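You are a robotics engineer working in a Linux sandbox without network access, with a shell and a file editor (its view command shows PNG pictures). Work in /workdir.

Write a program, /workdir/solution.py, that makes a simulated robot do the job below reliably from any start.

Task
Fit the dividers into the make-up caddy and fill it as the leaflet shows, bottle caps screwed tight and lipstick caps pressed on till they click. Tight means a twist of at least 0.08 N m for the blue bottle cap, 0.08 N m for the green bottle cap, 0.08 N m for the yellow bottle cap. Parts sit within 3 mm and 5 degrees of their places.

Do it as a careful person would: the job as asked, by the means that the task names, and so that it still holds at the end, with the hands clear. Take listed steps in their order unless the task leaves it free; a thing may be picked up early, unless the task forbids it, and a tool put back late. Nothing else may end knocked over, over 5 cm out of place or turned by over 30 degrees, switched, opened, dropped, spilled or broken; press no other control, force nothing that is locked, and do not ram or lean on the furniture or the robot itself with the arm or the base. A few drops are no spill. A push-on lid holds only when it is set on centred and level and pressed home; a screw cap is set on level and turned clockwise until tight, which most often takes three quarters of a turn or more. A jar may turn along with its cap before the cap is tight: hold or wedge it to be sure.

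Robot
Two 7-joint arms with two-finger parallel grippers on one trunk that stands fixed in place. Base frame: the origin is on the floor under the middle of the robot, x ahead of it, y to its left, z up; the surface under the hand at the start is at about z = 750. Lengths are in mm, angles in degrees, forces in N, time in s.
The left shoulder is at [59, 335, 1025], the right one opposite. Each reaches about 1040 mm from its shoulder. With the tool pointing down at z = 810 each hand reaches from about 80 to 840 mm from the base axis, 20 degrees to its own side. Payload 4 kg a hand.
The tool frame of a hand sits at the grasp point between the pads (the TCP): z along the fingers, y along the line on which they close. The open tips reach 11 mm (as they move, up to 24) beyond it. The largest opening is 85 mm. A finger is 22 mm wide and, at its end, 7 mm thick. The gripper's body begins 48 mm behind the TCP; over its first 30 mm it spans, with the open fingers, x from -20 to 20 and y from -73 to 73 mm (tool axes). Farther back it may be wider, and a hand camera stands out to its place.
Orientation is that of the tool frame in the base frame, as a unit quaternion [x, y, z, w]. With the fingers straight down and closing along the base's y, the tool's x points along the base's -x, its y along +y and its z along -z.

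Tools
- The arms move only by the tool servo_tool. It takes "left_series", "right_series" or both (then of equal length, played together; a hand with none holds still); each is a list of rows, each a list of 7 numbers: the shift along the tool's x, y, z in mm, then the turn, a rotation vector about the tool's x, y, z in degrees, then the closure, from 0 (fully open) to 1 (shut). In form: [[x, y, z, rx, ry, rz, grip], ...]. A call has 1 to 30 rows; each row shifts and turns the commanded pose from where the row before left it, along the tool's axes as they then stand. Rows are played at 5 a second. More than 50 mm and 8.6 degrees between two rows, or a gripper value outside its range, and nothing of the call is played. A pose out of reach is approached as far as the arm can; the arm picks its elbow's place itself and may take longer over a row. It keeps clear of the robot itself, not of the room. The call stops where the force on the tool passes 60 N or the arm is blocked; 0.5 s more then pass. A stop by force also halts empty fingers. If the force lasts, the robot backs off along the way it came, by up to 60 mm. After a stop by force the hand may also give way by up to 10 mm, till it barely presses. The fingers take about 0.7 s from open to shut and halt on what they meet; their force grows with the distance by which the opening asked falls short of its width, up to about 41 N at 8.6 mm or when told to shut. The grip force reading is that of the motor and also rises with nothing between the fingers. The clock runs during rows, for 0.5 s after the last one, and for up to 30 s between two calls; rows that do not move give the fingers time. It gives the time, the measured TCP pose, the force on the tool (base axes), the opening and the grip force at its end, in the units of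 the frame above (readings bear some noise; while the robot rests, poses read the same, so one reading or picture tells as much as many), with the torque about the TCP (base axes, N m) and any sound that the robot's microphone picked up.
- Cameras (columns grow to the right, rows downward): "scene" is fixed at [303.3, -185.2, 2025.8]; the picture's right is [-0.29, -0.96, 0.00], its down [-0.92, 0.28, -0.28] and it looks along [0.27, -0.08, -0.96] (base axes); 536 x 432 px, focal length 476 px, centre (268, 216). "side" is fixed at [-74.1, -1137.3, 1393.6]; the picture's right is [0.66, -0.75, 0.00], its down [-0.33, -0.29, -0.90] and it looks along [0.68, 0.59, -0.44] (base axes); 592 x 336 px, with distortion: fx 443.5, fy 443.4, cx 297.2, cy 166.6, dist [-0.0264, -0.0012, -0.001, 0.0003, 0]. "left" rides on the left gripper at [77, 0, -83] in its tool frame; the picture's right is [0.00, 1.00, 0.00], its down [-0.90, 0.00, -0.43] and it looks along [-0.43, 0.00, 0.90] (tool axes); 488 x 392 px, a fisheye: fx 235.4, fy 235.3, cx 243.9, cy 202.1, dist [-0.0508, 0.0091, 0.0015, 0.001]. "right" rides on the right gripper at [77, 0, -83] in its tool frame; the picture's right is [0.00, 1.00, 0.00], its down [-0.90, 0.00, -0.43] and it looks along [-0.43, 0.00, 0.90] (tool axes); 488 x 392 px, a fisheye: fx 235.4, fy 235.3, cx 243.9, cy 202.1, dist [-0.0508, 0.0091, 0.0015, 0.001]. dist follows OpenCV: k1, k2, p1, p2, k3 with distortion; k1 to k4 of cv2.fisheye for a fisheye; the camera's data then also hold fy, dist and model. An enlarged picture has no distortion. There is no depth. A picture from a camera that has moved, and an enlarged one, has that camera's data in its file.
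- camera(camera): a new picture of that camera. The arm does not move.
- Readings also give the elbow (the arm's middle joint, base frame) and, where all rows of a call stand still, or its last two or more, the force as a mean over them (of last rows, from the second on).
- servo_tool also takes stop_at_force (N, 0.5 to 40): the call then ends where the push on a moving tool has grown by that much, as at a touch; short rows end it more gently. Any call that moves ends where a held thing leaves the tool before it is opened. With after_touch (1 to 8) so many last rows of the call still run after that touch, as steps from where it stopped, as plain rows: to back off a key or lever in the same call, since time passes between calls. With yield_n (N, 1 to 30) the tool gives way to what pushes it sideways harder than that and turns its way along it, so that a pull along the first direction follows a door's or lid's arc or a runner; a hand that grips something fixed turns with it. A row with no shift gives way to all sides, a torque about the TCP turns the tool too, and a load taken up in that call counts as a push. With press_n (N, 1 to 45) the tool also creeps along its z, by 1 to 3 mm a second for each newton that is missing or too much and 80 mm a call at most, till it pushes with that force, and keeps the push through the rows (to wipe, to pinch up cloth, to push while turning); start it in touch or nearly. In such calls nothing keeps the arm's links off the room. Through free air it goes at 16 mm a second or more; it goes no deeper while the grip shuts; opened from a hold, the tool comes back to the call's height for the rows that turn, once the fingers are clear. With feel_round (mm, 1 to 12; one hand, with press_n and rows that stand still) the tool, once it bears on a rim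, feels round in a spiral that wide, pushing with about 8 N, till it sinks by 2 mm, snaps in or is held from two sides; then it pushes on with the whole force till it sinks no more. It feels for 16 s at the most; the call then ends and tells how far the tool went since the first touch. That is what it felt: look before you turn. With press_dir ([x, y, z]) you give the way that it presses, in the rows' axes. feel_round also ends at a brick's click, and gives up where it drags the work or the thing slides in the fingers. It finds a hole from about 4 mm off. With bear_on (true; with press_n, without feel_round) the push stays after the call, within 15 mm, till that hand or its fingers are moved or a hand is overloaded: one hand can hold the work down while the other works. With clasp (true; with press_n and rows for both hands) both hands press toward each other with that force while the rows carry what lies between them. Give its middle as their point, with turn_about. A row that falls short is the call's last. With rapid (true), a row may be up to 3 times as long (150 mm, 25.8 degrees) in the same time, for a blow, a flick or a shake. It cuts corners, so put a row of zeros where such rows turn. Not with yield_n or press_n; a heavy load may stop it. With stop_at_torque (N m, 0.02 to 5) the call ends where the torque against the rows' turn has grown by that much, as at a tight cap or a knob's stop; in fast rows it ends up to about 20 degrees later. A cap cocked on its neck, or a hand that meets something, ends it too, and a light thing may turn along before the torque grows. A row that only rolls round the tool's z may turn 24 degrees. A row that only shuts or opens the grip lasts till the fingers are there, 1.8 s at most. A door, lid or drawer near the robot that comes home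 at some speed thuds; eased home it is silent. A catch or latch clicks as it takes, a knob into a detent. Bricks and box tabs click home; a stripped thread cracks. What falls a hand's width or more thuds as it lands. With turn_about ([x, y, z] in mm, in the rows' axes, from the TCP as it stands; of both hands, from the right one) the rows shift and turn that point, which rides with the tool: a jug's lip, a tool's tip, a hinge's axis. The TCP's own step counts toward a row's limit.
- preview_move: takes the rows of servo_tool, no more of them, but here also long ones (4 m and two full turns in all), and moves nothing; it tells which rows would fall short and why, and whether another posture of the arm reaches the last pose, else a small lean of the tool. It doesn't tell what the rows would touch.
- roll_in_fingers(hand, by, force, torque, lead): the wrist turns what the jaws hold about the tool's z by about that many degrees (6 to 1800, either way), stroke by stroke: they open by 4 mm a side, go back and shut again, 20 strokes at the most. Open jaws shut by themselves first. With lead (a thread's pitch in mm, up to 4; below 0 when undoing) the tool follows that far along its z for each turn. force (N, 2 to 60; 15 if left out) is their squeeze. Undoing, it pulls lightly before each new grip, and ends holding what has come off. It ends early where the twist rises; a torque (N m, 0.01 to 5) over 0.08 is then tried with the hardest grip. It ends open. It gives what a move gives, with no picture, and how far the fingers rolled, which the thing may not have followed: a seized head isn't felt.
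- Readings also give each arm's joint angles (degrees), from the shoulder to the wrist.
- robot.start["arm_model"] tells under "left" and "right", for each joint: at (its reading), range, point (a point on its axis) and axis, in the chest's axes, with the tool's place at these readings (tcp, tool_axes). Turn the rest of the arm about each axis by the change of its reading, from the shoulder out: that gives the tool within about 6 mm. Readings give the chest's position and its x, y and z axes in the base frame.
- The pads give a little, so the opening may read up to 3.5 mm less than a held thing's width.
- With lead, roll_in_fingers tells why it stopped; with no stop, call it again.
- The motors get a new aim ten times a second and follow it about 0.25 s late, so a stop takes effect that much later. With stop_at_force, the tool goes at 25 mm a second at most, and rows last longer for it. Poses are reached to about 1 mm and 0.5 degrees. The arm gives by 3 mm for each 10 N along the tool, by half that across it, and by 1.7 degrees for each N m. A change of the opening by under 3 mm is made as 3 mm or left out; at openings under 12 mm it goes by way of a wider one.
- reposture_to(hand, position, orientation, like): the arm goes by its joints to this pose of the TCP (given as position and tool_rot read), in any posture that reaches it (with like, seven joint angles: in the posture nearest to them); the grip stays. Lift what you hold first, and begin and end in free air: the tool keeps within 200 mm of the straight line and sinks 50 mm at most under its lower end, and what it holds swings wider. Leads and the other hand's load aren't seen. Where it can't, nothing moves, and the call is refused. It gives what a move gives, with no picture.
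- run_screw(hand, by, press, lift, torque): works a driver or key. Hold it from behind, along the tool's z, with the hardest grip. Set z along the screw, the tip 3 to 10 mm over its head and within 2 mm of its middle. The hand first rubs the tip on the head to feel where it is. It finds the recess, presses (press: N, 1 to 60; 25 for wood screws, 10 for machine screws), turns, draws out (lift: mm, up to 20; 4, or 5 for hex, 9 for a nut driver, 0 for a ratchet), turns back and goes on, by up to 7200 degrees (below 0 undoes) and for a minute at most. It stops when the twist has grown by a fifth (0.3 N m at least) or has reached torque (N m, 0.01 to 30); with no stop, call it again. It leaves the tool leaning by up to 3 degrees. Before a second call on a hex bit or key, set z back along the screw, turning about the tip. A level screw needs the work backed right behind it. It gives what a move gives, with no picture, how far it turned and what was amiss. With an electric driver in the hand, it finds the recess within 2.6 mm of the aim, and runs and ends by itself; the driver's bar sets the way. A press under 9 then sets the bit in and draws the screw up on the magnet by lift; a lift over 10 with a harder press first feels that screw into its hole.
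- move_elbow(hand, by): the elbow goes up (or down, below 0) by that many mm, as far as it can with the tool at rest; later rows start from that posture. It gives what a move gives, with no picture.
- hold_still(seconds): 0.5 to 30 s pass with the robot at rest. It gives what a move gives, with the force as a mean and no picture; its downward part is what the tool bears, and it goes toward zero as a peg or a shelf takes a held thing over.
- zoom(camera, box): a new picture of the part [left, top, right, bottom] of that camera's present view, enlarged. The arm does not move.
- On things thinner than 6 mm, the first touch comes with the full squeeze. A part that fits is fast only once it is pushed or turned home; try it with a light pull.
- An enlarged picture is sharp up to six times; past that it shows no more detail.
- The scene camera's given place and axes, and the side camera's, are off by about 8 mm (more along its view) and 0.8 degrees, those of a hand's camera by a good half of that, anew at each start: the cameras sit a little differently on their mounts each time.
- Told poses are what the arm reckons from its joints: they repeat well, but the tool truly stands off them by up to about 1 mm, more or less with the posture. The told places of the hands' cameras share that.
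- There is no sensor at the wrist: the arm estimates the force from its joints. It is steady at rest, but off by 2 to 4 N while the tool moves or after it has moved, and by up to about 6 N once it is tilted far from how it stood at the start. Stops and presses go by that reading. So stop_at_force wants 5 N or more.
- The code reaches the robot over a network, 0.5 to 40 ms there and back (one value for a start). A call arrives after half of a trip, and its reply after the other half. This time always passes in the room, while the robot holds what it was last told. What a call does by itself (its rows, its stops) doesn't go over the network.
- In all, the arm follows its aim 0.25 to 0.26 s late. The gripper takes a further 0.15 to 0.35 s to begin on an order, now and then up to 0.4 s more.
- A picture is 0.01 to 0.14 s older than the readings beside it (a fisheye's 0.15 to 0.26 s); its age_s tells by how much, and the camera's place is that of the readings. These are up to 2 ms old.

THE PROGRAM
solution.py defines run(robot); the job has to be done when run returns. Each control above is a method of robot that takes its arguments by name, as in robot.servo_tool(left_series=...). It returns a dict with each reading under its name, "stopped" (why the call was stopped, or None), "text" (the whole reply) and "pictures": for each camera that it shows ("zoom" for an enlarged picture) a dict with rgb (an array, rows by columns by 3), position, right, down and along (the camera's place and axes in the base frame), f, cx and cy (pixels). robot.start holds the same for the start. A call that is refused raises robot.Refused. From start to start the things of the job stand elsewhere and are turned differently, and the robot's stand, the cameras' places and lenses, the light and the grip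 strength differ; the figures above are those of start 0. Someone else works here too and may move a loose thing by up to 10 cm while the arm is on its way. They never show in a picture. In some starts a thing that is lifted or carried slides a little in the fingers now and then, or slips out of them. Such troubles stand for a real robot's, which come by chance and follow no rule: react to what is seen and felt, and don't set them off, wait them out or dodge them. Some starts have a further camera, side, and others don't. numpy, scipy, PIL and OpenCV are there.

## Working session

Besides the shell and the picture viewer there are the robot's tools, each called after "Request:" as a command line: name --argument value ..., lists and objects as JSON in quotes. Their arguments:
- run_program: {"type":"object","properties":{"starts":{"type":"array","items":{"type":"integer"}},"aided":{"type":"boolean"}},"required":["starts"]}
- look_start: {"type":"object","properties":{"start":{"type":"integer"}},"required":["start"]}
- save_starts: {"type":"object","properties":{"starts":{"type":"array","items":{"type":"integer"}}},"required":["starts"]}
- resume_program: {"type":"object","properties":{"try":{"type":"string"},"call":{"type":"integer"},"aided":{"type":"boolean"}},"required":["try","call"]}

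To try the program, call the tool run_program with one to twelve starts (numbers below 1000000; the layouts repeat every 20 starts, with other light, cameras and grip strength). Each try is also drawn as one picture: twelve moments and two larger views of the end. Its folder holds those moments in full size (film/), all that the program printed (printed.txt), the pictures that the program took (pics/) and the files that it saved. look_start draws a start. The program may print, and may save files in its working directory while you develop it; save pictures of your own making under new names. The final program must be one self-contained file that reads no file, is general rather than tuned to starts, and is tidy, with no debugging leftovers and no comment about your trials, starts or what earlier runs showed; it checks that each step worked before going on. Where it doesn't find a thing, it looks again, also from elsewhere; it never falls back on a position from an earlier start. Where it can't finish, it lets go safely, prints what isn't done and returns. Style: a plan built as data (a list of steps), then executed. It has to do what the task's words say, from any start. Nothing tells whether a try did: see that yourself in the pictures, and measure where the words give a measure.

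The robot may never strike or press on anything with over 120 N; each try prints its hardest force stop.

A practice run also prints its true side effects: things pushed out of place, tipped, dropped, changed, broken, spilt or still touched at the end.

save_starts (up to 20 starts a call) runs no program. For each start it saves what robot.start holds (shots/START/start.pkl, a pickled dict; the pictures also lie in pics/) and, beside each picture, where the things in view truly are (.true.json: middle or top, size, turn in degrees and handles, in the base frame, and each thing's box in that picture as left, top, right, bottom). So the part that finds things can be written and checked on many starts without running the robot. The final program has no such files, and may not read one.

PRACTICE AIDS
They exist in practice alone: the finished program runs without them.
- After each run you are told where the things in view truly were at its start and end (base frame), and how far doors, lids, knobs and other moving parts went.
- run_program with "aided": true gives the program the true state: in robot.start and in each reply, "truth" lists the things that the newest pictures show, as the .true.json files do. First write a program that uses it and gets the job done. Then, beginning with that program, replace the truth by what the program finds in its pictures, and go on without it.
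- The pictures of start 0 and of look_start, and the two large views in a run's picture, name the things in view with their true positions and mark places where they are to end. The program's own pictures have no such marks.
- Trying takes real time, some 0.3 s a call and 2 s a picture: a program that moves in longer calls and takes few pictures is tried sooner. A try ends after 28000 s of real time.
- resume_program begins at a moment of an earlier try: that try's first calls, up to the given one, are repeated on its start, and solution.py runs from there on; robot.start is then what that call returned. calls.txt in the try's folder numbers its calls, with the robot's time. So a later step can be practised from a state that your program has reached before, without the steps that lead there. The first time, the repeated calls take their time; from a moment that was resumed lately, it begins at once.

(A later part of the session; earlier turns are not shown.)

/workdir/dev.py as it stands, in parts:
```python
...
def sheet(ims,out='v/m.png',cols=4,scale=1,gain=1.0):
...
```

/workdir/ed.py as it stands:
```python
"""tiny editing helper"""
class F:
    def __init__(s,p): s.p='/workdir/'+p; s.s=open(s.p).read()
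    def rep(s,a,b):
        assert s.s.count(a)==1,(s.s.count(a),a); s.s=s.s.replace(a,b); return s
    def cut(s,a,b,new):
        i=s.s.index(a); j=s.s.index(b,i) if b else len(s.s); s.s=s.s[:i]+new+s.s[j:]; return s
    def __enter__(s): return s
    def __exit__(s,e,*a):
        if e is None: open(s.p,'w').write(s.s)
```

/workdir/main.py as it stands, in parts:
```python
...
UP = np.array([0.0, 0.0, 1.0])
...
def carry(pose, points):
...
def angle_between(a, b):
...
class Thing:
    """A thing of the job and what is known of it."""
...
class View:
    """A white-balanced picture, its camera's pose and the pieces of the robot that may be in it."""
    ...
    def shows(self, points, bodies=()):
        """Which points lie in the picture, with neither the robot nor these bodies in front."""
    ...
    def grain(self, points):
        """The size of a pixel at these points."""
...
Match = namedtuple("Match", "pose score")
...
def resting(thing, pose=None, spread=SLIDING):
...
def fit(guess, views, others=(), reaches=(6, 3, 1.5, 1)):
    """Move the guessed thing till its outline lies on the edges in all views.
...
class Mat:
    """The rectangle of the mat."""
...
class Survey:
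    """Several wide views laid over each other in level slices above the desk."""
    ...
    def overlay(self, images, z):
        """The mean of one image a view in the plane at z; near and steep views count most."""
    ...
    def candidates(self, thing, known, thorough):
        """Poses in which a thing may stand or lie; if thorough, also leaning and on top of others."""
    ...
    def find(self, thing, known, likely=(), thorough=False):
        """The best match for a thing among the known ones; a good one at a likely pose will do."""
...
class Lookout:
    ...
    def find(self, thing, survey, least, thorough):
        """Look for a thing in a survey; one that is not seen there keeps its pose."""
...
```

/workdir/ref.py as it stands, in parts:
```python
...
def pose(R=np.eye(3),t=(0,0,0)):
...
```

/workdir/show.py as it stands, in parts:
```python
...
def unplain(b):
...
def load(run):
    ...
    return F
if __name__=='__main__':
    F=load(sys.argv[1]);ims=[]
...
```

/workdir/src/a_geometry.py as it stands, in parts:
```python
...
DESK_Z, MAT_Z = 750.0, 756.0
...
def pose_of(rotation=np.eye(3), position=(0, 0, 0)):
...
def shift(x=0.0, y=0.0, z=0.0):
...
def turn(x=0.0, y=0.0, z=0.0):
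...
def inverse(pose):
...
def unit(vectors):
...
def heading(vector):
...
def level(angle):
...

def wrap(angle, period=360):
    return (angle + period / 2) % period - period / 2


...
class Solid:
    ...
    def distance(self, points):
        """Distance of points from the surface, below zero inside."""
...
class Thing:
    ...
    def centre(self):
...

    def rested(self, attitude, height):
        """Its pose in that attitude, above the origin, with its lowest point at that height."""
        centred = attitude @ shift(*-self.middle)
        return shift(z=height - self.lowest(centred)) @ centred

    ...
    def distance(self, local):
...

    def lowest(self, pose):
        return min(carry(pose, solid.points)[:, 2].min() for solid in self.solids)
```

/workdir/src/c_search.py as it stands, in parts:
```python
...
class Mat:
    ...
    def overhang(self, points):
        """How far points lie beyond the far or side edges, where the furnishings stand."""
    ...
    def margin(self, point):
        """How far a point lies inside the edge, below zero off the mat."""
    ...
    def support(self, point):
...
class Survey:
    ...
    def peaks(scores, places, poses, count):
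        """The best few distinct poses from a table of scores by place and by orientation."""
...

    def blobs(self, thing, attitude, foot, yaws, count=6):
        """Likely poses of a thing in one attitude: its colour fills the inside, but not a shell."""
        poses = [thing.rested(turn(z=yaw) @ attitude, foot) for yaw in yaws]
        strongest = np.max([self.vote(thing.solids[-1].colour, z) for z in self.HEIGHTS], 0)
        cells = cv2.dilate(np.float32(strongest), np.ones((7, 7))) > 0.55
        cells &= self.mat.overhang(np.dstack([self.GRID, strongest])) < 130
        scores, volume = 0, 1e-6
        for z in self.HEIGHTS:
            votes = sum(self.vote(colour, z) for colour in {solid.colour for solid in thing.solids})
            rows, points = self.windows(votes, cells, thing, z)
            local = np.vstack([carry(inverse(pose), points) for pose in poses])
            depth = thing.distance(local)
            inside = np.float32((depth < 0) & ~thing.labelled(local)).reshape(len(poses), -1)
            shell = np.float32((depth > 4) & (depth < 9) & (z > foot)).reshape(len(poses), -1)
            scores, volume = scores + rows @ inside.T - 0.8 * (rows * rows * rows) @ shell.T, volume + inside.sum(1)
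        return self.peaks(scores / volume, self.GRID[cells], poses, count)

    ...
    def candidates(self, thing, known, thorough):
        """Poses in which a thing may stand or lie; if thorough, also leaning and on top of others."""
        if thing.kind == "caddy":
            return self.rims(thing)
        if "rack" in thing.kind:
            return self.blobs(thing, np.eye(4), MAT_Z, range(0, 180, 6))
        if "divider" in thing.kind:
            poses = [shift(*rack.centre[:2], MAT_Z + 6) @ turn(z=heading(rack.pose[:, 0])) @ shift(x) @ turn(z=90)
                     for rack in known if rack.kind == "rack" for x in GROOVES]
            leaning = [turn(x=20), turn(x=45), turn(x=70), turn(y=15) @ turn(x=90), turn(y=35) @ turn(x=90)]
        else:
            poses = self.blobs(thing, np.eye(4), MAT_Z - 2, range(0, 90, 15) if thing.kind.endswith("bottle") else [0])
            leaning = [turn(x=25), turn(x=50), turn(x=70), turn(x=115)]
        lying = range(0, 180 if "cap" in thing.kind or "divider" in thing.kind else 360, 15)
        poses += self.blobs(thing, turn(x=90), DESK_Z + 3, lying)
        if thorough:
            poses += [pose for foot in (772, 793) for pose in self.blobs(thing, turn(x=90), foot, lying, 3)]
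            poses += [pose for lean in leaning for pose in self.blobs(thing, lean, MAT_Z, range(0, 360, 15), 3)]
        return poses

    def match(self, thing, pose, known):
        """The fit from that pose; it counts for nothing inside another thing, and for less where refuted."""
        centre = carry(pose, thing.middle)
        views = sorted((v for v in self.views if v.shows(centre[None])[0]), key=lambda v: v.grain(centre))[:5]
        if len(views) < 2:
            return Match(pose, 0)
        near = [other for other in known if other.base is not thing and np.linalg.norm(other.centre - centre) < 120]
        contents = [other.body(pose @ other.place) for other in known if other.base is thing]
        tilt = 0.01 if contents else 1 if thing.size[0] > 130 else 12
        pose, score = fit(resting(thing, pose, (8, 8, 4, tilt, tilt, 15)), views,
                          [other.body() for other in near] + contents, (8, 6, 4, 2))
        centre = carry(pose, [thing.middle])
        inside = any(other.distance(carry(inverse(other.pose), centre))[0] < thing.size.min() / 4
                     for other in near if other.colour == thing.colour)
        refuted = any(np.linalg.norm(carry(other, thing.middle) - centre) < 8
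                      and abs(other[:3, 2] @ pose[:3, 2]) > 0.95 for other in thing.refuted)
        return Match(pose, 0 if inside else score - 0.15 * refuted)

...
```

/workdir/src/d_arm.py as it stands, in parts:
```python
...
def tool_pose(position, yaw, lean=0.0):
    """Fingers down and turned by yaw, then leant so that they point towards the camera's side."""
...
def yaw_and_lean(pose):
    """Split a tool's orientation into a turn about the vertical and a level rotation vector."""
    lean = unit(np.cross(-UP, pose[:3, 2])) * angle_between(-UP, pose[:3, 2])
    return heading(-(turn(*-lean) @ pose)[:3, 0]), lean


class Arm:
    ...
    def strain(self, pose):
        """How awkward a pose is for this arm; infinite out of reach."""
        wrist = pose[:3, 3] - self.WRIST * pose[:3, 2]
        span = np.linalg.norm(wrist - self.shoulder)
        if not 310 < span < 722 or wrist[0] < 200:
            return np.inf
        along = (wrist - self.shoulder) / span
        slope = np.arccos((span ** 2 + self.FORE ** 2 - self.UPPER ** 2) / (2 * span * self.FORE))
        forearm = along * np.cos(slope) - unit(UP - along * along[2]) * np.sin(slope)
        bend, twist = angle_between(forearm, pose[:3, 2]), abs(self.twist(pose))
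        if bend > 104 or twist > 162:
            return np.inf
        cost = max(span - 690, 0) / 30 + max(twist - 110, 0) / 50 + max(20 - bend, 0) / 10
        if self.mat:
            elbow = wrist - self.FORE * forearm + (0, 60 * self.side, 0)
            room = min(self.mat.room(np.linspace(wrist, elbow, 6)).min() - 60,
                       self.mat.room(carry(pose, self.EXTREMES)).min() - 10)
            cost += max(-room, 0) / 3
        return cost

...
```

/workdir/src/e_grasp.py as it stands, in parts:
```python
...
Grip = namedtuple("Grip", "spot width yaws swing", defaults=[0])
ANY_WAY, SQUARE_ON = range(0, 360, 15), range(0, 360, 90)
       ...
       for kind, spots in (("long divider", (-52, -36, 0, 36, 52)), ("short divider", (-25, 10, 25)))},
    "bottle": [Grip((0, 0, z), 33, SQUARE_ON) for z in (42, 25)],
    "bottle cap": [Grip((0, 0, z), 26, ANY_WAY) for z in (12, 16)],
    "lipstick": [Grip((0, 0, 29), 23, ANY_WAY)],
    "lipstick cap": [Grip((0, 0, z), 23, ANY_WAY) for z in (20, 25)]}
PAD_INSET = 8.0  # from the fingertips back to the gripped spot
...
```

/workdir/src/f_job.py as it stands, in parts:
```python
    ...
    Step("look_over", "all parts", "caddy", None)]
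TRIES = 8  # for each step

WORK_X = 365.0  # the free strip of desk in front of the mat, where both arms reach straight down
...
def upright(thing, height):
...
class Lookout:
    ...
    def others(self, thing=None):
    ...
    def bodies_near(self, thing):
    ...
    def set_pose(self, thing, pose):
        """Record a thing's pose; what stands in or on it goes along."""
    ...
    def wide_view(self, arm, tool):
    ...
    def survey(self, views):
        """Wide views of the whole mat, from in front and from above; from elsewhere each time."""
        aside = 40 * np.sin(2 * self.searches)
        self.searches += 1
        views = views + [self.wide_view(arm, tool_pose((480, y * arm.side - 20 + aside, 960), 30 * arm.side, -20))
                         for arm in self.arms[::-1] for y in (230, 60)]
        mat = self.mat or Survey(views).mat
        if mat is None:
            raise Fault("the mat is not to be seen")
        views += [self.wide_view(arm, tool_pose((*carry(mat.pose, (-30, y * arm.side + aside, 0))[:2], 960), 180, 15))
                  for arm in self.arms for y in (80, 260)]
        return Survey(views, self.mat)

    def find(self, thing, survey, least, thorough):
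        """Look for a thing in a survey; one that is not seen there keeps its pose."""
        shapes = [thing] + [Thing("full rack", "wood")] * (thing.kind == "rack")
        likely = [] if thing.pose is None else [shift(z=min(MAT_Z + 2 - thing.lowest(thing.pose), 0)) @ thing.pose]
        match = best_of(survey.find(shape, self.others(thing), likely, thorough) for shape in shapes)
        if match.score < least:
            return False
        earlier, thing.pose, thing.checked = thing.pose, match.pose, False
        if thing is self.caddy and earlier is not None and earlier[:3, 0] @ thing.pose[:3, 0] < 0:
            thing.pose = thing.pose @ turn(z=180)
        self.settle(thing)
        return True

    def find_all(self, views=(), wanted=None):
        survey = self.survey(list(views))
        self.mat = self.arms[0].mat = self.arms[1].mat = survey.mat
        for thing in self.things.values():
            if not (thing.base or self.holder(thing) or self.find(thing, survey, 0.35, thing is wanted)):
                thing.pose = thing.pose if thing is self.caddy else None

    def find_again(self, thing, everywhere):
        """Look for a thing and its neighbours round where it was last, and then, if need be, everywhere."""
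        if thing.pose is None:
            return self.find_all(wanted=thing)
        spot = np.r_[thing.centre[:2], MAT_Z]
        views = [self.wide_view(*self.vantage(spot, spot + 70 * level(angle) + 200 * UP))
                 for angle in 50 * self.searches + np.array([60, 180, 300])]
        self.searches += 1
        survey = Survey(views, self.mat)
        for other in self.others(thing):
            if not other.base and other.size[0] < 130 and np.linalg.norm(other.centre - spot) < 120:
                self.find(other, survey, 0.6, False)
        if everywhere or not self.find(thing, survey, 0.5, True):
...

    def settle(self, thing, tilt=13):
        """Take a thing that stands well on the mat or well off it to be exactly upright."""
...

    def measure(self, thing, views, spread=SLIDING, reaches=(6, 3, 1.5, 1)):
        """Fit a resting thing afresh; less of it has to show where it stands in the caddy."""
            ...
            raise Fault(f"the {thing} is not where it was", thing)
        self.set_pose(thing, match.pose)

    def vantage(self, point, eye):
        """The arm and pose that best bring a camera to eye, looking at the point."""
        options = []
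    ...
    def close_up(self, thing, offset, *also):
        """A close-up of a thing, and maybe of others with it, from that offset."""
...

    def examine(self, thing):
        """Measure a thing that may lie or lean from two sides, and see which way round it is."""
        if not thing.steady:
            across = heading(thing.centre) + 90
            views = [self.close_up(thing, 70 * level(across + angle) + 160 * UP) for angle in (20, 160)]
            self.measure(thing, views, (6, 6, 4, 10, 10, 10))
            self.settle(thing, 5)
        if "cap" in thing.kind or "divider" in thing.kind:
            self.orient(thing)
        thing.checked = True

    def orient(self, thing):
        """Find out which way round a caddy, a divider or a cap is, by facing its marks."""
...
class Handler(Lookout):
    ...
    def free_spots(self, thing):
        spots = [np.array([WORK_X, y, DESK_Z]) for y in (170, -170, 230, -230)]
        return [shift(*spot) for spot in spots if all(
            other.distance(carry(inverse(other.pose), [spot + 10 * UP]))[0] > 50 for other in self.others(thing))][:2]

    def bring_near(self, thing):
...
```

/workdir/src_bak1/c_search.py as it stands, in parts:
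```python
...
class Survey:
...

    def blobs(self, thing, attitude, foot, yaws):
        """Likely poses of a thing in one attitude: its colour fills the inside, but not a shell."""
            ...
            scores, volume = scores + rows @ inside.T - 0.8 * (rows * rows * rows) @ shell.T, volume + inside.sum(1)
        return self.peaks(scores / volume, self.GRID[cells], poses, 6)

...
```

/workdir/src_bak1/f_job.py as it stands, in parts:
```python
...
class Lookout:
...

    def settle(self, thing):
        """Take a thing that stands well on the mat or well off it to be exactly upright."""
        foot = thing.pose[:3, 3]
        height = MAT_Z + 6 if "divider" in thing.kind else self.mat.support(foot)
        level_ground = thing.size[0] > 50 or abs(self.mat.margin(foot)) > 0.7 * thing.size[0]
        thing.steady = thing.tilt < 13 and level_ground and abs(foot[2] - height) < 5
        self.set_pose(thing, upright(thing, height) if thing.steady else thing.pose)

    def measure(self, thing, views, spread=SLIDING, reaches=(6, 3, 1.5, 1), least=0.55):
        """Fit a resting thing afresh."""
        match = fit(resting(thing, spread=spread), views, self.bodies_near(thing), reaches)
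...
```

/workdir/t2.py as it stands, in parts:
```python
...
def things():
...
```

```bash
cd /workdir && cat > fnd.py <<'EOF'
"""fnd.py RUN [i ...] [-v]: redo logged searches offline"""
import sys,pickle,glob,time
from show import *
np.set_printoptions(precision=1,suppress=True,linewidth=200)
def loadf(run):
    F=pickle.load(open(glob.glob(f'runs/{run}*/finds.pkl')[0],'rb'))
    return F
def build(f):
    views=[View(v[0],v[1],v[2],unplain(v[3])) for v in f['views']]
    mat=Mat.__new__(Mat);mat.__dict__.update(f['mat'])
    t=Thing(f['kind'],f['colour']);t.refuted=f['refuted']
    known=[]
    for k,c,p,pl in f['known']:
        o=Thing(k,c);o.pose=p
        if pl is not False: o.base,o.place=t,pl
        known.append(o)
    return Survey(views,mat),t,known
if __name__=='__main__':
    a=sys.argv[1:];v='-v' in a;a=[x for x in a if x!='-v']
    F=loadf(a[0]);ims=[]
    for i in map(int,a[1:] or range(len(F))):
        f=F[i];s,t,known=build(f);t0=time.time()
        m=s.find(t,known,f['likely'],True)
        c=carry(m.pose,t.middle) if m.pose is not None else np.zeros(3);x=f['truth']
        print(i,t,len(s.views),'was',round(f['score'],2),'now',round(m.score,2),c,'tilt',m.pose is not None and round(angle_between(m.pose[:3,2],UP)),'true',x and (x['centre'],x['tilt']),'t',round(time.time()-t0,1))
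        if v:
            vs=sorted((w for w in s.views if w.shows(c[None])[0]),key=lambda w:w.grain(c))[:4]
            ims+=[overlay(w,[t],[m.pose],scale=4,crop=(c,140)) for w in vs]
    if v: sheet(ims,cols=4,scale=1)
EOF
python3 fnd.py 026_start5 0 12 15 -v; python3 - <<'EOF'
import pickle,numpy as np
np.set_printoptions(precision=2,suppress=True)
F=pickle.load(open('/workdir/runs/026_start5/finds.pkl','rb'));print(F[0]['mat']);print([v[1][:3,3] for v in F[0]['views']])
EOF
```

```text
0 red lipstick cap 8 was 0.38 now 0.39 [ 528.6 -489.7  774. ] tilt 16 true ([531.0, -488.0, 773.0], 0) t 2.3
12 red lipstick cap 11 was 0.29 now 0.33 [ 864.6 -131.2  801.3] tilt 92 true ([531.0, -488.0, 773.0], 0) t 2.5
15 red lipstick cap 11 was 0.45 now 0.48 [ 531.9 -489.6  772.6] tilt 9 true ([531.0, -488.0, 773.0], 0) t 2.6
{'pose': array([[   1.  ,   -0.02,    0.  ,  629.88],
       [   0.02,    1.  ,    0.  , -141.49],
       [   0.  ,    0.  ,    1.  ,  756.  ],
       [   0.  ,    0.  ,    0.  ,    1.  ]]), 'half': array([160.14, 349.45])}
[array([ 386.92, -206.17, 1013.15]), array([ 387.76,  -35.79, 1010.88]), array([ 392.55,  158.25, 1013.1 ]), array([ 393.34,  -11.54, 1012.99]), array([ 649.34,  -62.02, 1061.47]), array([ 645.86,  118.25, 1061.71]), array([ 655.36, -212.56, 1061.41]), array([ 658.72, -394.43, 1061.64])]
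```

View /workdir/v/m.png

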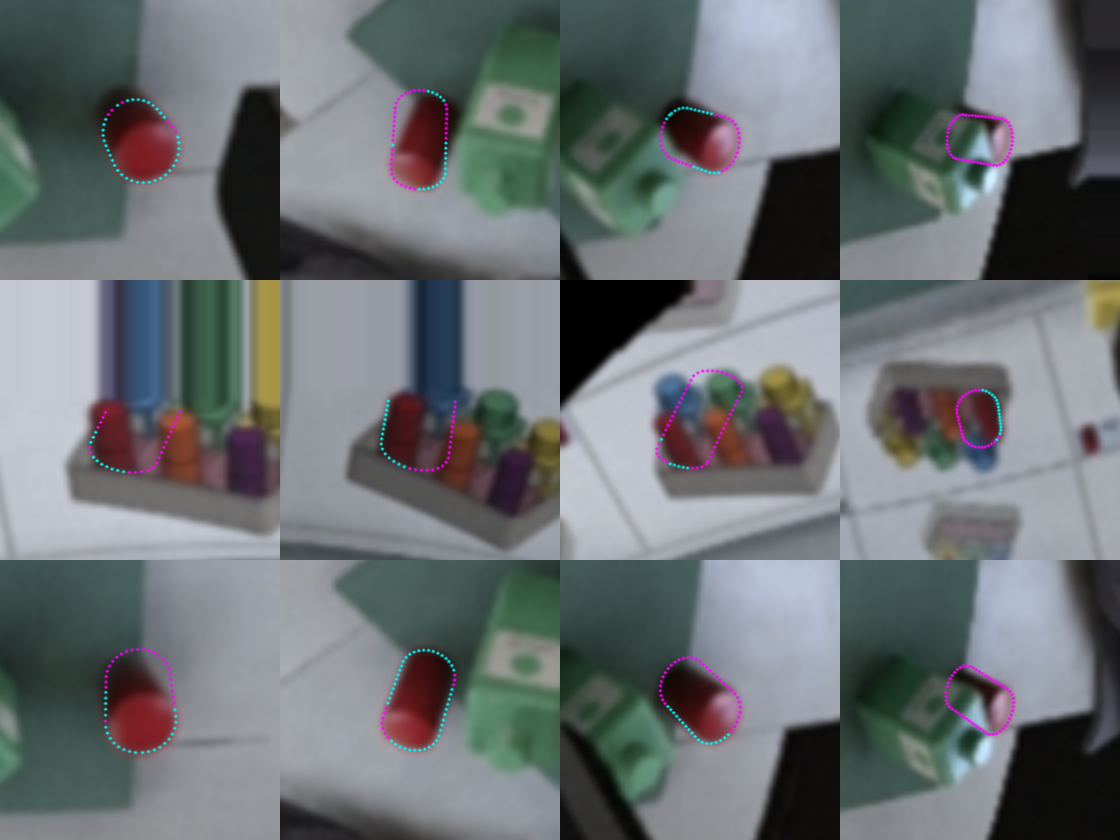

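```bash
cd /workdir && cp -r src src_bak2 && cat > e1.py <<'EOF'
from ed import F
with F('src/a_geometry.py') as f:
    f.rep('''    def rested(self, attitude, height):''','''    def levelled(self):
        """Its attitude on the nearest of its flat sides, or lying level if it is round."""
        up = self.pose[2, :3]
        side = up * (abs(up) == abs(up).max())
        if self.solids[0].corner > 10 and not side[2]:
            side = up * (1, 1, 0)
        return turn(*swing_between(self.pose[:3, :3] @ side, UP)) @ pose_of(self.pose[:3, :3])

    def rested(self, attitude, height):''')
    f.rep('''def wrap(angle, period=360):''','''def swing_between(a, b):
    """The rotation vector that turns one direction straight into another."""
    return unit(np.cross(a, b)) * angle_between(a, b)


def wrap(angle, period=360):''')
    f.rep('''    def lowest(self, pose):''','''    def gap(self, point):
        """How far a point in the room is from its surface, below zero inside."""
        return self.distance(carry(inverse(self.pose), [point]))[0]

    def lowest(self, pose):''')
with F('src/d_arm.py') as f:
    f.rep("lean = unit(np.cross(-UP, pose[:3, 2])) * angle_between(-UP, pose[:3, 2])","lean = swing_between(-UP, pose[:3, 2])")
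with F('src/c_search.py') as f:
    f.rep('''            leaning = [turn(x=20), turn(x=45), turn(x=70), turn(y=15) @ turn(x=90), turn(y=35) @ turn(x=90)]
''','''            leaning = [turn(x=angle) for angle in (0, 20, 45, 70)] + [turn(y=a) @ turn(x=90) for a in (15, 35, 60, 90)]
''')
    f.rep('''            poses += [pose for foot in (772, 793) for pose in self.blobs(thing, turn(x=90), foot, lying, 3)]
''','''            poses += [pose for foot in (772, 793) for attitude in (np.eye(4), turn(x=90))
                      for pose in self.blobs(thing, attitude, foot, lying, 3)]
''')
    f.rep('''        """The fit from that pose; it counts for nothing inside another thing, and for less where refuted."""''',
          '''        """The fit from that pose. It counts for nothing inside another thing, and for less
        among the furnishings and where it has been refuted."""''')
    f.cut("        centre = carry(pose, [thing.middle])\n","    def find(self",'''        centre = carry(pose, thing.middle)
        inside = any(other.gap(centre) < thing.size.min() / 4 for other in near if other.colour == thing.colour)
        refuted = any(np.linalg.norm(carry(other, thing.middle) - centre) < 8
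                      and abs(other[:3, 2] @ pose[:3, 2]) > 0.95 for other in thing.refuted)
        return Match(pose, 0 if inside else score - 0.15 * refuted - self.mat.overhang(centre) / 400)

''')
with F('src/e_grasp.py') as f:
    f.rep('''    "bottle": [Grip((0, 0, z), 33, SQUARE_ON) for z in (42, 25)],
''','''    **dict.fromkeys(("bottle", "closed bottle"), [Grip((0, 0, z), 33, SQUARE_ON) for z in (42, 25)]),
    **dict.fromkeys(("lipstick", "closed lipstick"), [Grip((0, 0, 29), 23, ANY_WAY)]),
''')
    f.rep('''    "lipstick": [Grip((0, 0, 29), 23, ANY_WAY)],
''','')
with F('src/f_job.py') as f:
    f.rep("TRIES = 8 ","TRIES = 10 ")
    f.rep('''        return Survey(views, self.mat)

    def find(self''','''        if self.mat:
            views += [self.wide_view(arm, tool_pose((WORK_X + aside, y * arm.side, 940), 90 * arm.side, 10))
                      for arm in self.arms[::-1] for y in (260, 90)]
        return Survey(views, self.mat)

    def find(self''')
    f.rep('''"""Wide views of the whole mat, from in front and from above; from elsewhere each time."""''',
          '''"""Wide views of the whole mat, from in front and from above, and later on of the free desk;
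        from elsewhere each time."""''')
    f.rep('''        if match.score < least:
            return False
''','''        if match.score < (0.6 if thing is self.caddy and likely else least):
            return False
''')
    f.rep('''        self.settle(thing)
        return True
''','''        self.settle(thing)
        thing.steady &= thing is self.caddy or not thorough
        return True
''')
    f.rep("self.find(thing, survey, 0.35, thing is wanted)","self.find(thing, survey, 0.25, thing is wanted)")
    f.cut("    def settle(self, thing, tilt=13):","    def measure(self",'''    def settle(self, thing):
        """Take a thing that stands in the rack, well on the mat or well off it to be exactly upright."""
        foot, rack = thing.pose[:3, 3], self.things["rack"]
        in_rack = "divider" in thing.kind and rack.pose is not None and rack.gap(foot) < 0
        height = MAT_Z + 6 if in_rack else self.mat.support(foot)
        level_ground = thing.size[0] > 50 or abs(self.mat.margin(foot)) > 0.7 * thing.size[0]
        thing.steady = thing.tilt < 13 and level_ground and abs(foot[2] - height) < 5
        self.set_pose(thing, upright(thing, height) if thing.steady else thing.pose)

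''')
    f.rep('''        self.set_pose(thing, match.pose)

    def vantage''','''        self.set_pose(thing, match.pose)
        return match.score

    def vantage''')
    f.cut("    def examine(self, thing):",'''        if "cap" in thing.kind or "divider"''','''    def examine(self, thing):
        """Measure a thing that may lie or lean from three sides, and see which way round it is.
        If it looks just the same resting level on the mat or the desk, that is how it rests."""
        if not thing.steady:
            views = [self.close_up(thing, 70 * level(heading(thing.centre) + angle) + 160 * UP)
                     for angle in (70, 180, 290)]
            score = self.measure(thing, views, (6, 6, 4, 10, 10, 10))
            flat = shift(*thing.centre[:2]) @ thing.rested(thing.levelled(), self.mat.support(thing.centre))
            match = fit(resting(thing, flat), views, self.bodies_near(thing))
            if match.score > score - 0.05:
                thing.pose = match.pose
''')
    f.rep('''        return [shift(*spot) for spot in spots if all(
            other.distance(carry(inverse(other.pose), [spot + 10 * UP]))[0] > 50 for other in self.others(thing))][:2]
''','''        return [shift(*spot) for spot in spots if all(t.gap(spot + 10 * UP) > 50 for t in self.others(thing))][:2]
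''')
EOF
python3 e1.py && ./mk.sh && python3 fnd.py 026_start6 0 3 4 6 7 10 11 16 17 20 21 24 && python3 fnd.py 026_start5 2 3 12
```

```text
0 purple lipstick 3 was 0.29 now 0.29 [539.3 208.7 793.1] tilt 8 true ([538.0, 208.0, 791.0], 0) t 6.3
3 pink short divider 3 was 0.63 now 0.97 [676.2 253.2 774.5] tilt 0 true ([675.0, 254.0, 774.0], 0) t 8.4
4 pink short divider 3 was 0.42 now 0.49 [365.5  28.3 812.9] tilt 13 true ([675.0, 254.0, 774.0], 0) t 7.5
6 pink short divider 11 was 0.63 now 0.55 [680.1 262.6 764.9] tilt 96 true ([712.0, 334.0, 780.0], 0) t 6.8
7 pink short divider 3 was 0 now 0 [711.2 285.  780. ] tilt 0 true ([675.0, 254.0, 774.0], 0) t 1.0
10 pink short divider 11 was 0.55 now 0.39 [680.  269.  751.4] tilt 110 true ([675.0, 254.0, 774.0], 0) t 5.9
11 green bottle 3 was 0.31 now 0.39 [786.1 -75.  783.1] tilt 84 true ([772.0, -81.0, 792.0], 0) t 2.2
16 pink short divider 3 was 0.63 now 0.96 [695.9 313.2 790.5] tilt 0 true ([695.0, 314.0, 790.0], 0) t 3.4
17 pink short divider 3 was 0.48 now 0.92 [696.  313.6 790. ] tilt 1 true ([695.0, 314.0, 790.0], 0) t 4.6
20 pink short divider 11 was 0.56 now 0.9 [696.1 313.5 790.3] tilt 1 true ([695.0, 314.0, 790.0], 0) t 4.7
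21 pink short divider 3 was 0.45 now 0.32 [851.4 -49.4 810. ] tilt 4 true ([695.0, 314.0, 790.0], 0) t 2.9
24 pink short divider 11 was 0.93 now 0.93 [696.6 313.9 789.5] tilt 2 true ([695.0, 314.0, 790.0], 0) t 5.0
2 pink short divider 3 was 0.5 now 0.96 [650.2  49.7 784.1] tilt 18 true ([650.0, 50.0, 784.0], 18) t 4.1
3 pink short divider 3 was 0.62 now 0.96 [649.3  50.  784.3] tilt 18 true ([650.0, 50.0, 784.0], 18) t 6.8
12 red lipstick cap 11 was 0.29 now 0.29 [ 530.7 -486.2  774.4] tilt 12 true ([531.0, -488.0, 773.0], 0) t 3.7
```

```bash
cd /workdir && cat > t7.py <<'EOF'
from fnd import *
F=loadf('026_start6')
for i in (6,10):
    f=F[i];s,t,known=build(f)
    print([(str(k),k.centre) for k in known if 'divider' in k.kind or 'rack' in k.kind])
    for p in s.candidates(t,known,True):
        c=carry(p,t.middle)
        if np.linalg.norm(c[:2]-(675,254))<30:
            m=s.match(t,p,known);print(c,round(angle_between(p[:3,2],UP)),round(heading(p[:,0])),'->',round(m.score,2),carry(m.pose,t.middle),round(angle_between(m.pose[:3,2],UP)))
    p=F[14]['pose'];m=s.match(t,p,known);print('from truth',m.score,heading(p[:,0]))
    c=carry(p,t.middle);vs=sorted((w for w in s.views if w.shows(c[None])[0]),key=lambda w:w.grain(c))[:5]
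    ims=[overlay(w,[t],[p],scale=3,crop=(c,130)) for w in vs]
sheet(ims,cols=5,scale=1)
EOF
python3 t7.py
```

```text
[('wood rack', array([712.8, 333. , 764. ])), ('pink long divider', array([368.6,   0. , 776.9])), ('pink short divider', array([712.5, 333.1, 780. ]))]
[687. 270. 755.] 90 150 -> 0.48 [680.6 264.4 762.2] 97
[678. 267. 755.] 90 0 -> 0.48 [679.9 263.9 762.9] 83
[696. 270. 755.] 90 90 -> 0.35 [699.5 270.  749.8] 91
[675. 252. 774.] 90 165 -> 0.49 [672.5 243.4 786.3] 100
[675. 252. 774.] 90 0 -> 0.3 [677.  253.  774.5] 91
[669. 243. 795.] 90 165 -> 0.5 [672.5 243.3 786.9] 100
[669. 246. 795.] 90 0 -> 0.24 [672.4 241.4 791.3] 78
[678. 261. 764.] 70 165 -> 0.55 [680.1 262.6 764.9] 96
from truth 0.9153318077803204 158.0704126271412
[('wood rack', array([712.8, 333.2, 764. ])), ('pink long divider', array([368.6,   0. , 776.9])), ('pink short divider', array([712.5, 333.3, 780. ]))]
[681. 267. 755.] 90 165 -> 0.39 [680.  269.  751.4] 110
[678. 264. 755.] 90 0 -> 0.31 [677.3 264.6 757.8] 70
[693. 267. 755.] 90 105 -> 0.16 [690.2 270.1 758.3] 73
[678. 255. 774.] 90 165 -> 0.32 [678.9 259.5 772.9] 82
[675. 255. 774.] 90 0 -> 0.21 [677.5 254.1 774.5] 96
[669. 246. 795.] 90 0 -> 0.37 [672.7 241.8 792.6] 64
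from truth 0.9247058823529412 158.0704126271412
```

```bash
cd /workdir && cat > e1.py <<'EOF'
from ed import F
with F('src/c_search.py') as f:
    f.rep("for pose in self.blobs(thing, attitude, foot, lying, 3)]","for pose in self.blobs(thing, attitude, foot, lying)]")
    f.rep("self.blobs(thing, lean, MAT_Z, range(0, 360, 15), 3)]","self.blobs(thing, lean, MAT_Z, range(0, 360, 15))]")
    f.rep("def blobs(self, thing, attitude, foot, yaws, count=6):","def blobs(self, thing, attitude, foot, yaws):")
    f.rep("return self.peaks(scores / volume, self.GRID[cells], poses, count)","return self.peaks(scores / volume, self.GRID[cells], poses, 6)")
with F('src/f_job.py') as f:
    f.cut("    def find_again(self","    def settle(self",'''    def look_round(self, thing, least):
        """Look for a thing and its neighbours round where it is thought to be. Returns the views and the outcome."""
        spot = np.r_[thing.centre[:2], MAT_Z]
        views = [self.wide_view(*self.vantage(spot, spot + 70 * level(angle) + 200 * UP))
                 for angle in 50 * self.searches + np.array([60, 180, 300])]
        self.searches += 1
        survey = Survey(views, self.mat)
        for other in self.others(thing):
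            if not other.base and other.size[0] < 130 and np.linalg.norm(other.centre - spot) < 120:
                self.find(other, survey, 0.6, False)
        return views, self.find(thing, survey, least, True)

    def find_again(self, thing, everywhere):
        """Look for a thing round where it was last, and then, if need be, everywhere."""
        views, found = ([], False) if thing.pose is None else self.look_round(thing, 0.7)
        if everywhere or not found:
            self.find_all(views, thing)
            if thing.pose is not None:
                self.look_round(thing, 0.6)

''')
EOF
python3 e1.py && ./mk.sh && python3 fnd.py 026_start6 3 6 10 && (echo "DROPS=['divider']; SEED=0"; cat drop.py) > x1.py && python3 mkr.py -u 'blue bottle' -x x1.py && python3 -c "import ast;ast.parse(open('solution.py').read())"
```

```text
3 pink short divider 3 was 0.63 now 0.97 [676.2 253.2 774.5] tilt 0 true ([675.0, 254.0, 774.0], 0) t 5.5
6 pink short divider 11 was 0.63 now 0.92 [676.1 253.1 774.1] tilt 0 true ([712.0, 334.0, 780.0], 0) t 10.3
10 pink short divider 11 was 0.55 now 0.92 [676.3 253.6 774. ] tilt 0 true ([675.0, 254.0, 774.0], 0) t 8.7
```

Request:
run_program --starts '[5]' --aided true

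```text
start 5: the program ran to its end; ended at 806 s after 540 calls; force stops 0; side effects: none; picture: runs/027_start5/film.png
truly, at the start (base frame, mm): cream make-up caddy middle [635.0, -91.0, 775.0], turned 99.0 degrees; long pink divider middle [699.0, 153.0, 780.0], turned -89.0 degrees; short pink divider middle [700.0, 105.0, 780.0], turned -89.0 degrees; short pink divider middle [701.0, 57.0, 780.0], turned -89.0 degrees; red lipstick middle [604.0, -200.0, 791.0], turned -164.0 degrees; orange lipstick middle [528.0, 64.0, 791.0], turned 80.0 degrees; purple lipstick middle [533.0, 204.0, 791.0], turned -48.0 degrees; blue lotion bottle middle [626.0, -311.0, 792.0], turned -99.0 degrees; green lotion bottle middle [532.0, -426.0, 792.0], turned -137.0 degrees; yellow lotion bottle middle [758.0, -28.0, 792.0], turned -104.0 degrees; red lipstick cap middle [531.0, -488.0, 773.0], turned -102.0 degrees; orange lipstick cap middle [695.0, -252.0, 773.0], turned 122.0 degrees; purple lipstick cap middle [513.0, -183.0, 773.0], turned -129.0 degrees; blue bottle cap middle [530.0, -275.0, 766.0], turned -133.0 degrees; green bottle cap middle [682.0, -376.0, 766.0], turned -176.0 degrees; yellow bottle cap middle [511.0, -20.0, 766.0], turned -138.0 degrees
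truly, at the end (base frame, mm): cream make-up caddy middle [365.0, -1.0, 769.0], turned -90.0 degrees; long pink divider middle [360.0, -1.0, 776.0], turned 0.0 degrees; short pink divider middle [700.0, 105.0, 780.0], turned -89.0 degrees; short pink divider middle [366.0, 20.0, 776.0], turned -90.0 degrees; red lipstick middle [604.0, -200.0, 791.0], turned -164.0 degrees; orange lipstick middle [528.0, 64.0, 791.0], turned 80.0 degrees; purple lipstick middle [533.0, 204.0, 791.0], turned -48.0 degrees; blue lotion bottle middle [626.0, -311.0, 792.0], turned -99.0 degrees; green lotion bottle middle [532.0, -426.0, 792.0], turned -137.0 degrees; yellow lotion bottle middle [758.0, -28.0, 792.0], turned -104.0 degrees; red lipstick cap middle [531.0, -488.0, 773.0], turned -102.0 degrees; orange lipstick cap middle [695.0, -252.0, 773.0], turned 122.0 degrees; purple lipstick cap middle [513.0, -183.0, 773.0], turned -129.0 degrees; blue bottle cap middle [530.0, -275.0, 766.0], turned -133.0 degrees; green bottle cap middle [682.0, -376.0, 766.0], turned -176.0 degrees; yellow bottle cap middle [511.0, -20.0, 766.0], turned -138.0 degrees
long divider: the pink long divider has slipped from the fingers
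first short divider: the pink short divider has slipped from the fingers
first short divider: the pink short divider is not home
first short divider: cannot tell which way round the pink short divider is
first short divider: the pink short divider is not home
first short divider: cannot tell which way round the pink short divider is
first short divider: the pink short divider is not home
first short divider: cannot tell which way round the pink short divider is
first short divider: the pink short divider is not home
first short divider: cannot tell which way round the pink short divider is
first short divider: the pink short divider is not home
Not done: first short divider, second short divider, blue bottle, green bottle, yellow bottle, blue bottle cap, green bottle cap, yellow bottle cap, red lipstick, orange lipstick, purple lipstick, red lipstick cap, orange lipstick cap, purple lipstick cap, all parts
```

```bash
cd /workdir && ./sm.sh 027 | cut -c1-1500; awk '/STEP first short divider\+$/,/STEP first short divider\+\+\+/' runs/027_start5/log.txt | sed 's/ t [0-9.]* / /; s/j7.*E \[[^]]*\]//' | cut -c1-220 | head -90
```

```text
== 027_start5
[0] the cameras [8] the desk find_all {0 0.42 [ 530.8 -488.9  772.8] tilt 4.47 | [531, -488, 773], 0} [34] caddy [53] longD <thud> [67] FAULT pink longD has slipped from the fingers find_again {1 0.97 [575.9 104.6 757.6] tilt 91.83 | [576, 105, 758], 90} [79] longD+ hand_over [128] first shortD <thud> [142] FAULT pink shortD has slipped from the fingers find_again {2 0.91 [650.4  51.5 783.6] tilt 18.29 | [650, 52, 784], 18} [154] first shortD+ [195] FAULT pink shortD is not home [197] first shortD++ [215] FAULT cannot tell which way round the pink shortD is find_again {3 0.69 [364.4  20.6 776.7] tilt 0.89 | [366, 20, 776], 0}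 find_all {4 0.67 [363.8  20.4 776. ] tilt 0.71 | [366, 20, 776], 0} {5 0.37 [ 532.5 -490.7  770.8] tilt 8.78 | [531, -488, 773], 0} {6 0.69 [365.2  20.4 776.5] tilt 0.67 | [366, 20, 776], 0} [275] first shortD+++ [281] FAULT pink shortD is not home [283] first shortD++++ [301] FAULT cannot tell which way round the pink shortD is find_again {7 0.58 [345.4  20.9 788.9] tilt 86.69 | [366, 20, 776], 0} find_all {8 0.65 [363.1  20.1 776.2] tilt 0.42 | [366, 20, 776], 0} {9 0.34 [ 532.6 -491.7  770.3] tilt 12.54 | [531, -488, 773], 0} {10 0.72 [365.7  20.2 777.2] tilt 1.68 | [366, 20, 776], 0} [361] first shortD+++++ [367] FAULT pink shortD is not home [369] first shortD++++++ [387] FAULT cannot tell which way round the pink shortD is find_again {11 0.68 [365.1  20.  776.7] tilt 1.3 | [366, 20, 776], 0} find_all {12 0.7 [330.2 -26.5 774.5] tilt 5.14 | [366, 20
[154] STEP first short divider+
[154] examine pink short divider cpu 34
[155]    l 11  [621.3  36.3 882.8] F [ 1.2  1.7 -2.3] Mz 0.1 w 85.2 0.1  
[158]    l 12  [556.5  37.2 863.9] F [ 0.9  1.5 -1.2] Mz -0.04 w 85.2 0.0  
[161]    l 12  [620.6  37.7 861. ] F [ 2.5 -0.8  0. ] Mz -0.02 w 85.2 0.0  
[163] fit 18 pink short divider views 3 score 0.97 moved [-0.4  0.1 -0. ] [0.9 0.  0.3] at [650.1  51.6 783.5] err [ 0.1 -0.4 -0.5] yaw -0.43 tilt 18.26 18
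[163] fit 19 pink short divider views 3 score 0.41 moved [0.7 0.  0. ] [-0.  -0.   0.3] at [650.8  51.6 774. ] err [  0.8  -0.4 -10. ] yaw -0.12 tilt 0.0 18
[163] orient pink short divider cpu 35
[164]    l 11  [370.  339.6 929.8] F [ 2.3 -0.1 -1.8] Mz 0.06 w 85.2 0.0  
[165]    r 11  [640.6 -85.1 871.6] F [-1.5  2.  -1.6] Mz -0.26 w 16.1 0.0  
[167] fit 20 pink short divider views 1 score 0.96 moved [-0.6  0.6  0. ] [0.  0.  0.1] at [649.5  52.2 783.5] err [-0.5  0.2 -0.5] yaw -0.32 tilt 18.26 18
[167] marks 4 pink short divider [0.006, 0.177, 0.008, 0.008] tilt 18.26 true 18
[167] plan pink short divider cpu 35
[167]   plan -> ('right', 'lean', 10, 'twist', -31, -48)
[167] take pink short divider cpu 35
[168]    r 1  [640.7 -85.6 871.9] F [-1.3  2.  -1.6] Mz -0.25 w 16.1 0.0  
[169]    r 21  [655.9  53.  847.6] F [0.5 0.8 0.2] Mz -0.09 w 16.1 0.0  
[171] fit 21 pink short divider views 1 score 0.91 moved [-0.3 -0.4  0. ] [-0.  0. -0.] at [649.2  51.8 783.5] err [-0.8 -0.2 -0.5] yaw -0.34 tilt 18.26 18
[172]    r 2  [656.   52.  847.8] F [-0.4  0.2  0.1] Mz -0.01 w 16.1 0.1  
[173]    r 8 {'stop_at_force': 10} [656.3  52.4 811.5] F [1.  0.6 0.9] Mz 0.0 w 16.1 0.0  
[174]    r 1  [656.3  52.4 811.6] F [1.  0.7 1.2] Mz -0.01 w 4.1 36.8  
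[175]    r 5  [656.4  52.2 837.6] F [0.3 1.1 0.2] Mz -0.14 w 4.1 36.8  
[176]    r 18  [325.   19.6 891.6] F [-1.3  0.9  0.5] Mz 0.03 w 4.1 36.8  
[178] fit 22 pink short divider views 1 score 1.0 moved [-0.  0.  0.] [-0.1  0.1  0. ] at [310.   19.7 866.9] err [-1.  -0.3 -0.1] yaw 0.05 tilt 0.28 0
[179] fit 23 cream caddy views 1 score 0.96 moved [-0.3 -0.3  0. ] [-0.   0.  -0.1] at [364.5  -0.9 769. ] err [-0.5 -0.9  0. ] yaw -0.2 tilt 0.0 0
[180]    r 9  [380.5  20.5 844.4] F [-0.6  1.7  0.4] Mz 0.14 w 4.1 36.8  
[182] fit 24 pink short divider views 1 score 0.73 moved [0.2 0.  0. ] [ 0.  0. -0.] at [365.1  20.6 820.3] err [-0.9 -0.4  0.3] yaw 0.02 tilt 0.18 0
[182] fit 25 pink short divider views 1 score 0.73 moved [ 0.6  0.  -0.5] [ 0.  -0.8 -0. ] at [365.5  20.6 820.9] err [-0.5 -0.4  0.9] yaw 0.02 tilt 0.92 0
[182] fit 26 pink short divider views 1 score 0.8 moved [ 2.   0.1 -0.6] [0.  2.6 0.1] at [366.1  20.6 822.4] err [ 0.1 -0.4  2.4] yaw -0.04 tilt 7.56 0
[182] fit 27 pink short divider views 1 score 0.73 moved [-1.3 -0.1  0.9] [-0.1 -1.8 -0. ] at [364.9  20.8 817.8] err [-1.1 -0.2 -2.2] yaw 0.03 tilt 8.13 0
[182] fit 28 pink short divider views 1 score 0.67 moved [ 3.6  0.1 -0.3] [0.  6.5 0.1] at [367.   20.5 823.4] err [ 1.  -0.5  3.4] yaw -0.05 tilt 13.58 0
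[182] fit 29 pink short divider views 1 score 0.6 moved [-1.9 -0.2  1.3] [-0.  -2.  -0.2] at [366.1  20.9 815.6] err [ 0.1 -0.1 -4.4] yaw 0.1 tilt 17.94 0
[182] fit 30 pink short divider views 1 score 0.8 moved [-2.2  0.1 -3. ] [0.1 1.2 0.2] at [363.5  20.6 817.3] err [-2.5 -0.4 -2.7] yaw -0.26 tilt 1.11 0
[182] fit 31 pink short divider views 1 score 0.67 moved [-0.1  0.2 -1.9] [-0.1  0.   0.2] at [363.9  20.5 818.6] err [-2.1 -0.5 -1.4] yaw -0.18 tilt 10.08 0
[182] fit 32 pink short divider views 1 score 0.73 moved [-3.3  0.  -2.2] [-0.  -1.   0.1] at [363.3  20.6 815. ] err [-2.7 -0.4 -5. ] yaw -0.09 tilt 8.91 0
[182] fit 33 pink short divider views 1 score 0.73 moved [ 1.4  0.2 -1. ] [-0.2  2.8  0.1] at [365.   20.4 819.4] err [-1.  -0.6 -0.6] yaw -0.07 tilt 17.27 0
[182] fit 34 pink short divider views 1 score 0.73 moved [-3.9 -0.1 -1.4] [ 0.1 -2.4 -0. ] at [364.1  20.8 812.6] err [-1.9 -0.2 -7.4] yaw -0.05 tilt 17.46 0
[182] fit 35 pink short divider views 1 score 0.4 moved [-1.2  0.2 -1.2] [-0.3 -0.4  0.1] at [363.8  20.4 809.8] err [ -2.2  -0.6 -10.2] yaw -0.05 tilt 0.51 0
[182] fit 36 pink short divider views 1 score 0.6 moved [-1.6  0.3 -2.6] [-0.3 -3.3  0.3] at [361.5  20.3 814.4] err [-4.5 -0.7 -5.6] yaw -0.32 tilt 13.4 0
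[182] fit 37 pink short divider views 1 score 0.47 moved [-1.7  0.2 -1.1] [-0.2 -1.8  0. ] at [364.4  20.4 807.8] err [ -1.6  -0.6 -12.2] yaw -0.01 tilt 8.14 0
[182] fit 38 pink short divider views 1 score 0.67 moved [-1.   0.2 -0.7] [-0.5  0.2  0.2] at [362.1  20.3 814.1] err [-3.9 -0.7 -5.9] yaw -0.26 tilt 19.87 0
[182] fit 39 pink short divider views 1 score 0.47 moved [-2.7  0.1 -1.5] [-0.1 -1.8 -0. ] at [365.3  20.5 806.4] err [ -0.7  -0.5 -13.6] yaw -0.01 tilt 18.08 0
[183] fit 40 cream caddy views 2 score 0.94 moved [ 0.1 -0.4 -0. ] [ 0.  0. -0.] at [364.6  -1.3 769. ] err [-0.4 -1.3  0. ] yaw -0.24 tilt 0.0 0
[184]    r 2  [379.8  21.3 840.5] F [-0.4  0.8  0.8] Mz 0.02 w 4.1 37.4  
[185]    r 2  [379.8  21.2 840.7] F [-0.1  0.7  0.9] Mz 0.12 w 4.1 36.8  
[186]    r 12 {'stop_at_force': 10} [380.3  20.9 807.1] F [-0.9  3.   0.9] Mz 0.12 w 4.1 37.2  
[187]    r 8 {'stop_at_force': 7} [380.5  20.3 800.2] F [-0.3  1.1  1. ] Mz 0.19 w 4.1 36.8  stopped in row 8 (right hand): touch
[188]    r 1  [380.5  20.3 800.2] F [0.1 0.4 0.6] Mz 0.18 w 16.1 0.1  
[189]    r 8  [380.4  20.9 875.3] F [-2.   0.   1.5] Mz -0.06 w 16.1 0.0  
[189] inspect pink short divider cpu 36
[190]    r 4  [312.5  38.4 875.7] F [ 1.4  0.5 -1.1] Mz -0.13 w 16.1 0.2  
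[193]    r 3  [310.9 -41.1 875.4] F [ 0.4  1.8 -1. ] Mz -0.14 w 16.1 0.1  
[195] fit 41 cream caddy views 2 score 0.93 moved [ 0.4 -0.1  0. ] [-0. -0. -0.] at [365.1  -1.3 769. ] err [ 0.1 -0.3  0. ] yaw -0.25 tilt 0.0 0
[195] fit 42 pink short divider views 2 score 0.83 moved [ 0.2 -2.2  0.3] [-7.  -0.1 -0.2] at [365.6  18.  776.3] err [-0.4 -2.   0.3] yaw -0.51 tilt 6.99 0
[195] FAULT the pink short divider is not home
[197]    r 2  [310.8 -40.6 875.3] F [ 0.3  1.9 -0.9] Mz -0.14 w 16.1 0.0  
[197] STEP first short divider++
[197] examine pink short divider cpu 36
[198]    r 12  [339.3   1.8 876.1] F [-0.8  1.5  1.3] Mz 0.17 w 16.1 0.1  
[201]    r 5  [269.3 -31.  875.4] F [ 0.1  0.9 -1. ] Mz -0.07 w 16.1 0.0  
[204]    r 6  [389.  -71.8 874.7] F [-1.4  0.8 -0.3] Mz -0.16 w 16.1 0.0  
[206] fit 43 pink short divider views 3 score 0.76 moved [-0.1  2.3 -0.2] [6.9 0.4 0.1] at [365.6  20.3 776.1] err [-0.4  0.3  0.1] yaw -0.38 tilt 0.33 0
[206] fit 44 pink short divider views 3 score 0.51 moved [-2.9  1.4  0. ] [-0. -0.  0.] at [362.7  21.7 768. ] err [-3.3  1.7 -8. ] yaw -0.36 tilt 0.0 0
[206] orient pink short divider cpu 37
[207]    r 6  [ 379.1 -116.   873.5] F [-1.2  0.4 -0.6] Mz -0.02 w 16.1 0.1  
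[209] fit 45 pink short divider views 1 score 0.54 moved [-3. -0. -0.] [0.  0.  0.3] at [362.5  20.3 776.1] err [-3.5  0.3  0.1] yaw -0.05 tilt 0.33 0
[209] marks 5 pink short divider [nan, 0.021, nan, 0.017] tilt False true 0
[210]    r 3  [ 321.  -124.7  874.8] F [-0.2  1.2  0.8] Mz 0.07 w 16.1 0.0  
[212] fit 46 pink short divider views 2 score 0.64 moved [ 1.1 -0.  -0. ] [ 0.   0.  -0.1] at [363.6  20.2 776.1] err [-2.4  0.2  0.1] yaw -0.13 tilt 0.33 0
[212] marks 6 pink short divider [nan, 0.013, nan, 0.017] tilt False true 0
[213]    r 9  [392.7  66.3 879.8] F [-0.4  0.1  0.1] Mz 0.09 w 16.1 0.1  
[215] fit 47 pink short divider views 3 score 0.63 moved [-1. -0. -0.] [-0.  -0.  -0.2] at [362.6  20.2 776.1] err [-3.4  0.2  0.1] yaw -0.32 tilt 0.33 0
[215] marks 7 pink short divider [nan, 0.036, nan, 0.032] tilt False true 0
[215] FAULT cannot tell which way round the pink short divider is
[217]    r 2  [392.8  65.9 879.9] F [-0.4  0.5  0.4] Mz 0.08 w 16.1 0.0  
[217] find_again pink short divider cpu 38
[218]    r 6  [292.9 -67.  875.6] F [0.  0.6 0. ] Mz -0.01 w 16.1 0.1  
[219]    r 1  [292.8 -66.9 875.5] F [-0.2  0.8  0.1] Mz 0.02 w 85.2 0.0  
[222]    r 9  [435.6 -36.3 862.3] F [-1.   0.7  0.9] Mz 0.07 w 85.2 0.0  
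[225]    r 10  [376.7  15.  873.4] F [ 0.6  1.4 -0.2] Mz 0.03 w 85.2 0.1  
[227] found 3 pink short divider score 0.69 at [364.4  20.6 776.7] tilt 0.89 true ([366.0, 20.0, 776.0], 0)
[227] find_all pink short divider cpu 43
[228]    r 10  [ 480.  -210.3  960.8] F [ 0.8  1.3 -0.8] Mz -0.19 w 85.2 0.0  
[231]    r 6  [480.2 -40.5 959.4] F [ 0.1  2.2 -1.7] Mz -0.14 w 85.2 0.0  
[234]    r 16  [ 370.2 -340.1  930.7] F [-1.1  0.8 -0.3] Mz 0.08 w 85.2 0.0  
[235]    l 16  [479.2 248.3 959.8] F [ 1.   0.5 -1.4] Mz -0.07 w 85.2 0.0  
[238]    l 6  [479.   78.8 959.9] F [ 1.1  2.  -2. ] Mz -0.12 w 85.2 0.0  
[241]    l 21  [596.6 -21.8 960. ] F [ 1.   2.8 -0.4] Mz -0.15 w 85.2 0.0  
[244]    l 6  [592.6 157.3 960.2] F [ 1.6  0.5 -2. ] Mz -0.09 w 85.2 0.0  
[247]    l 9  [369.6 339.9 930.4] F [ 0.8  0.3 -1.6] Mz -0.04 w 85.2 0.0  
```

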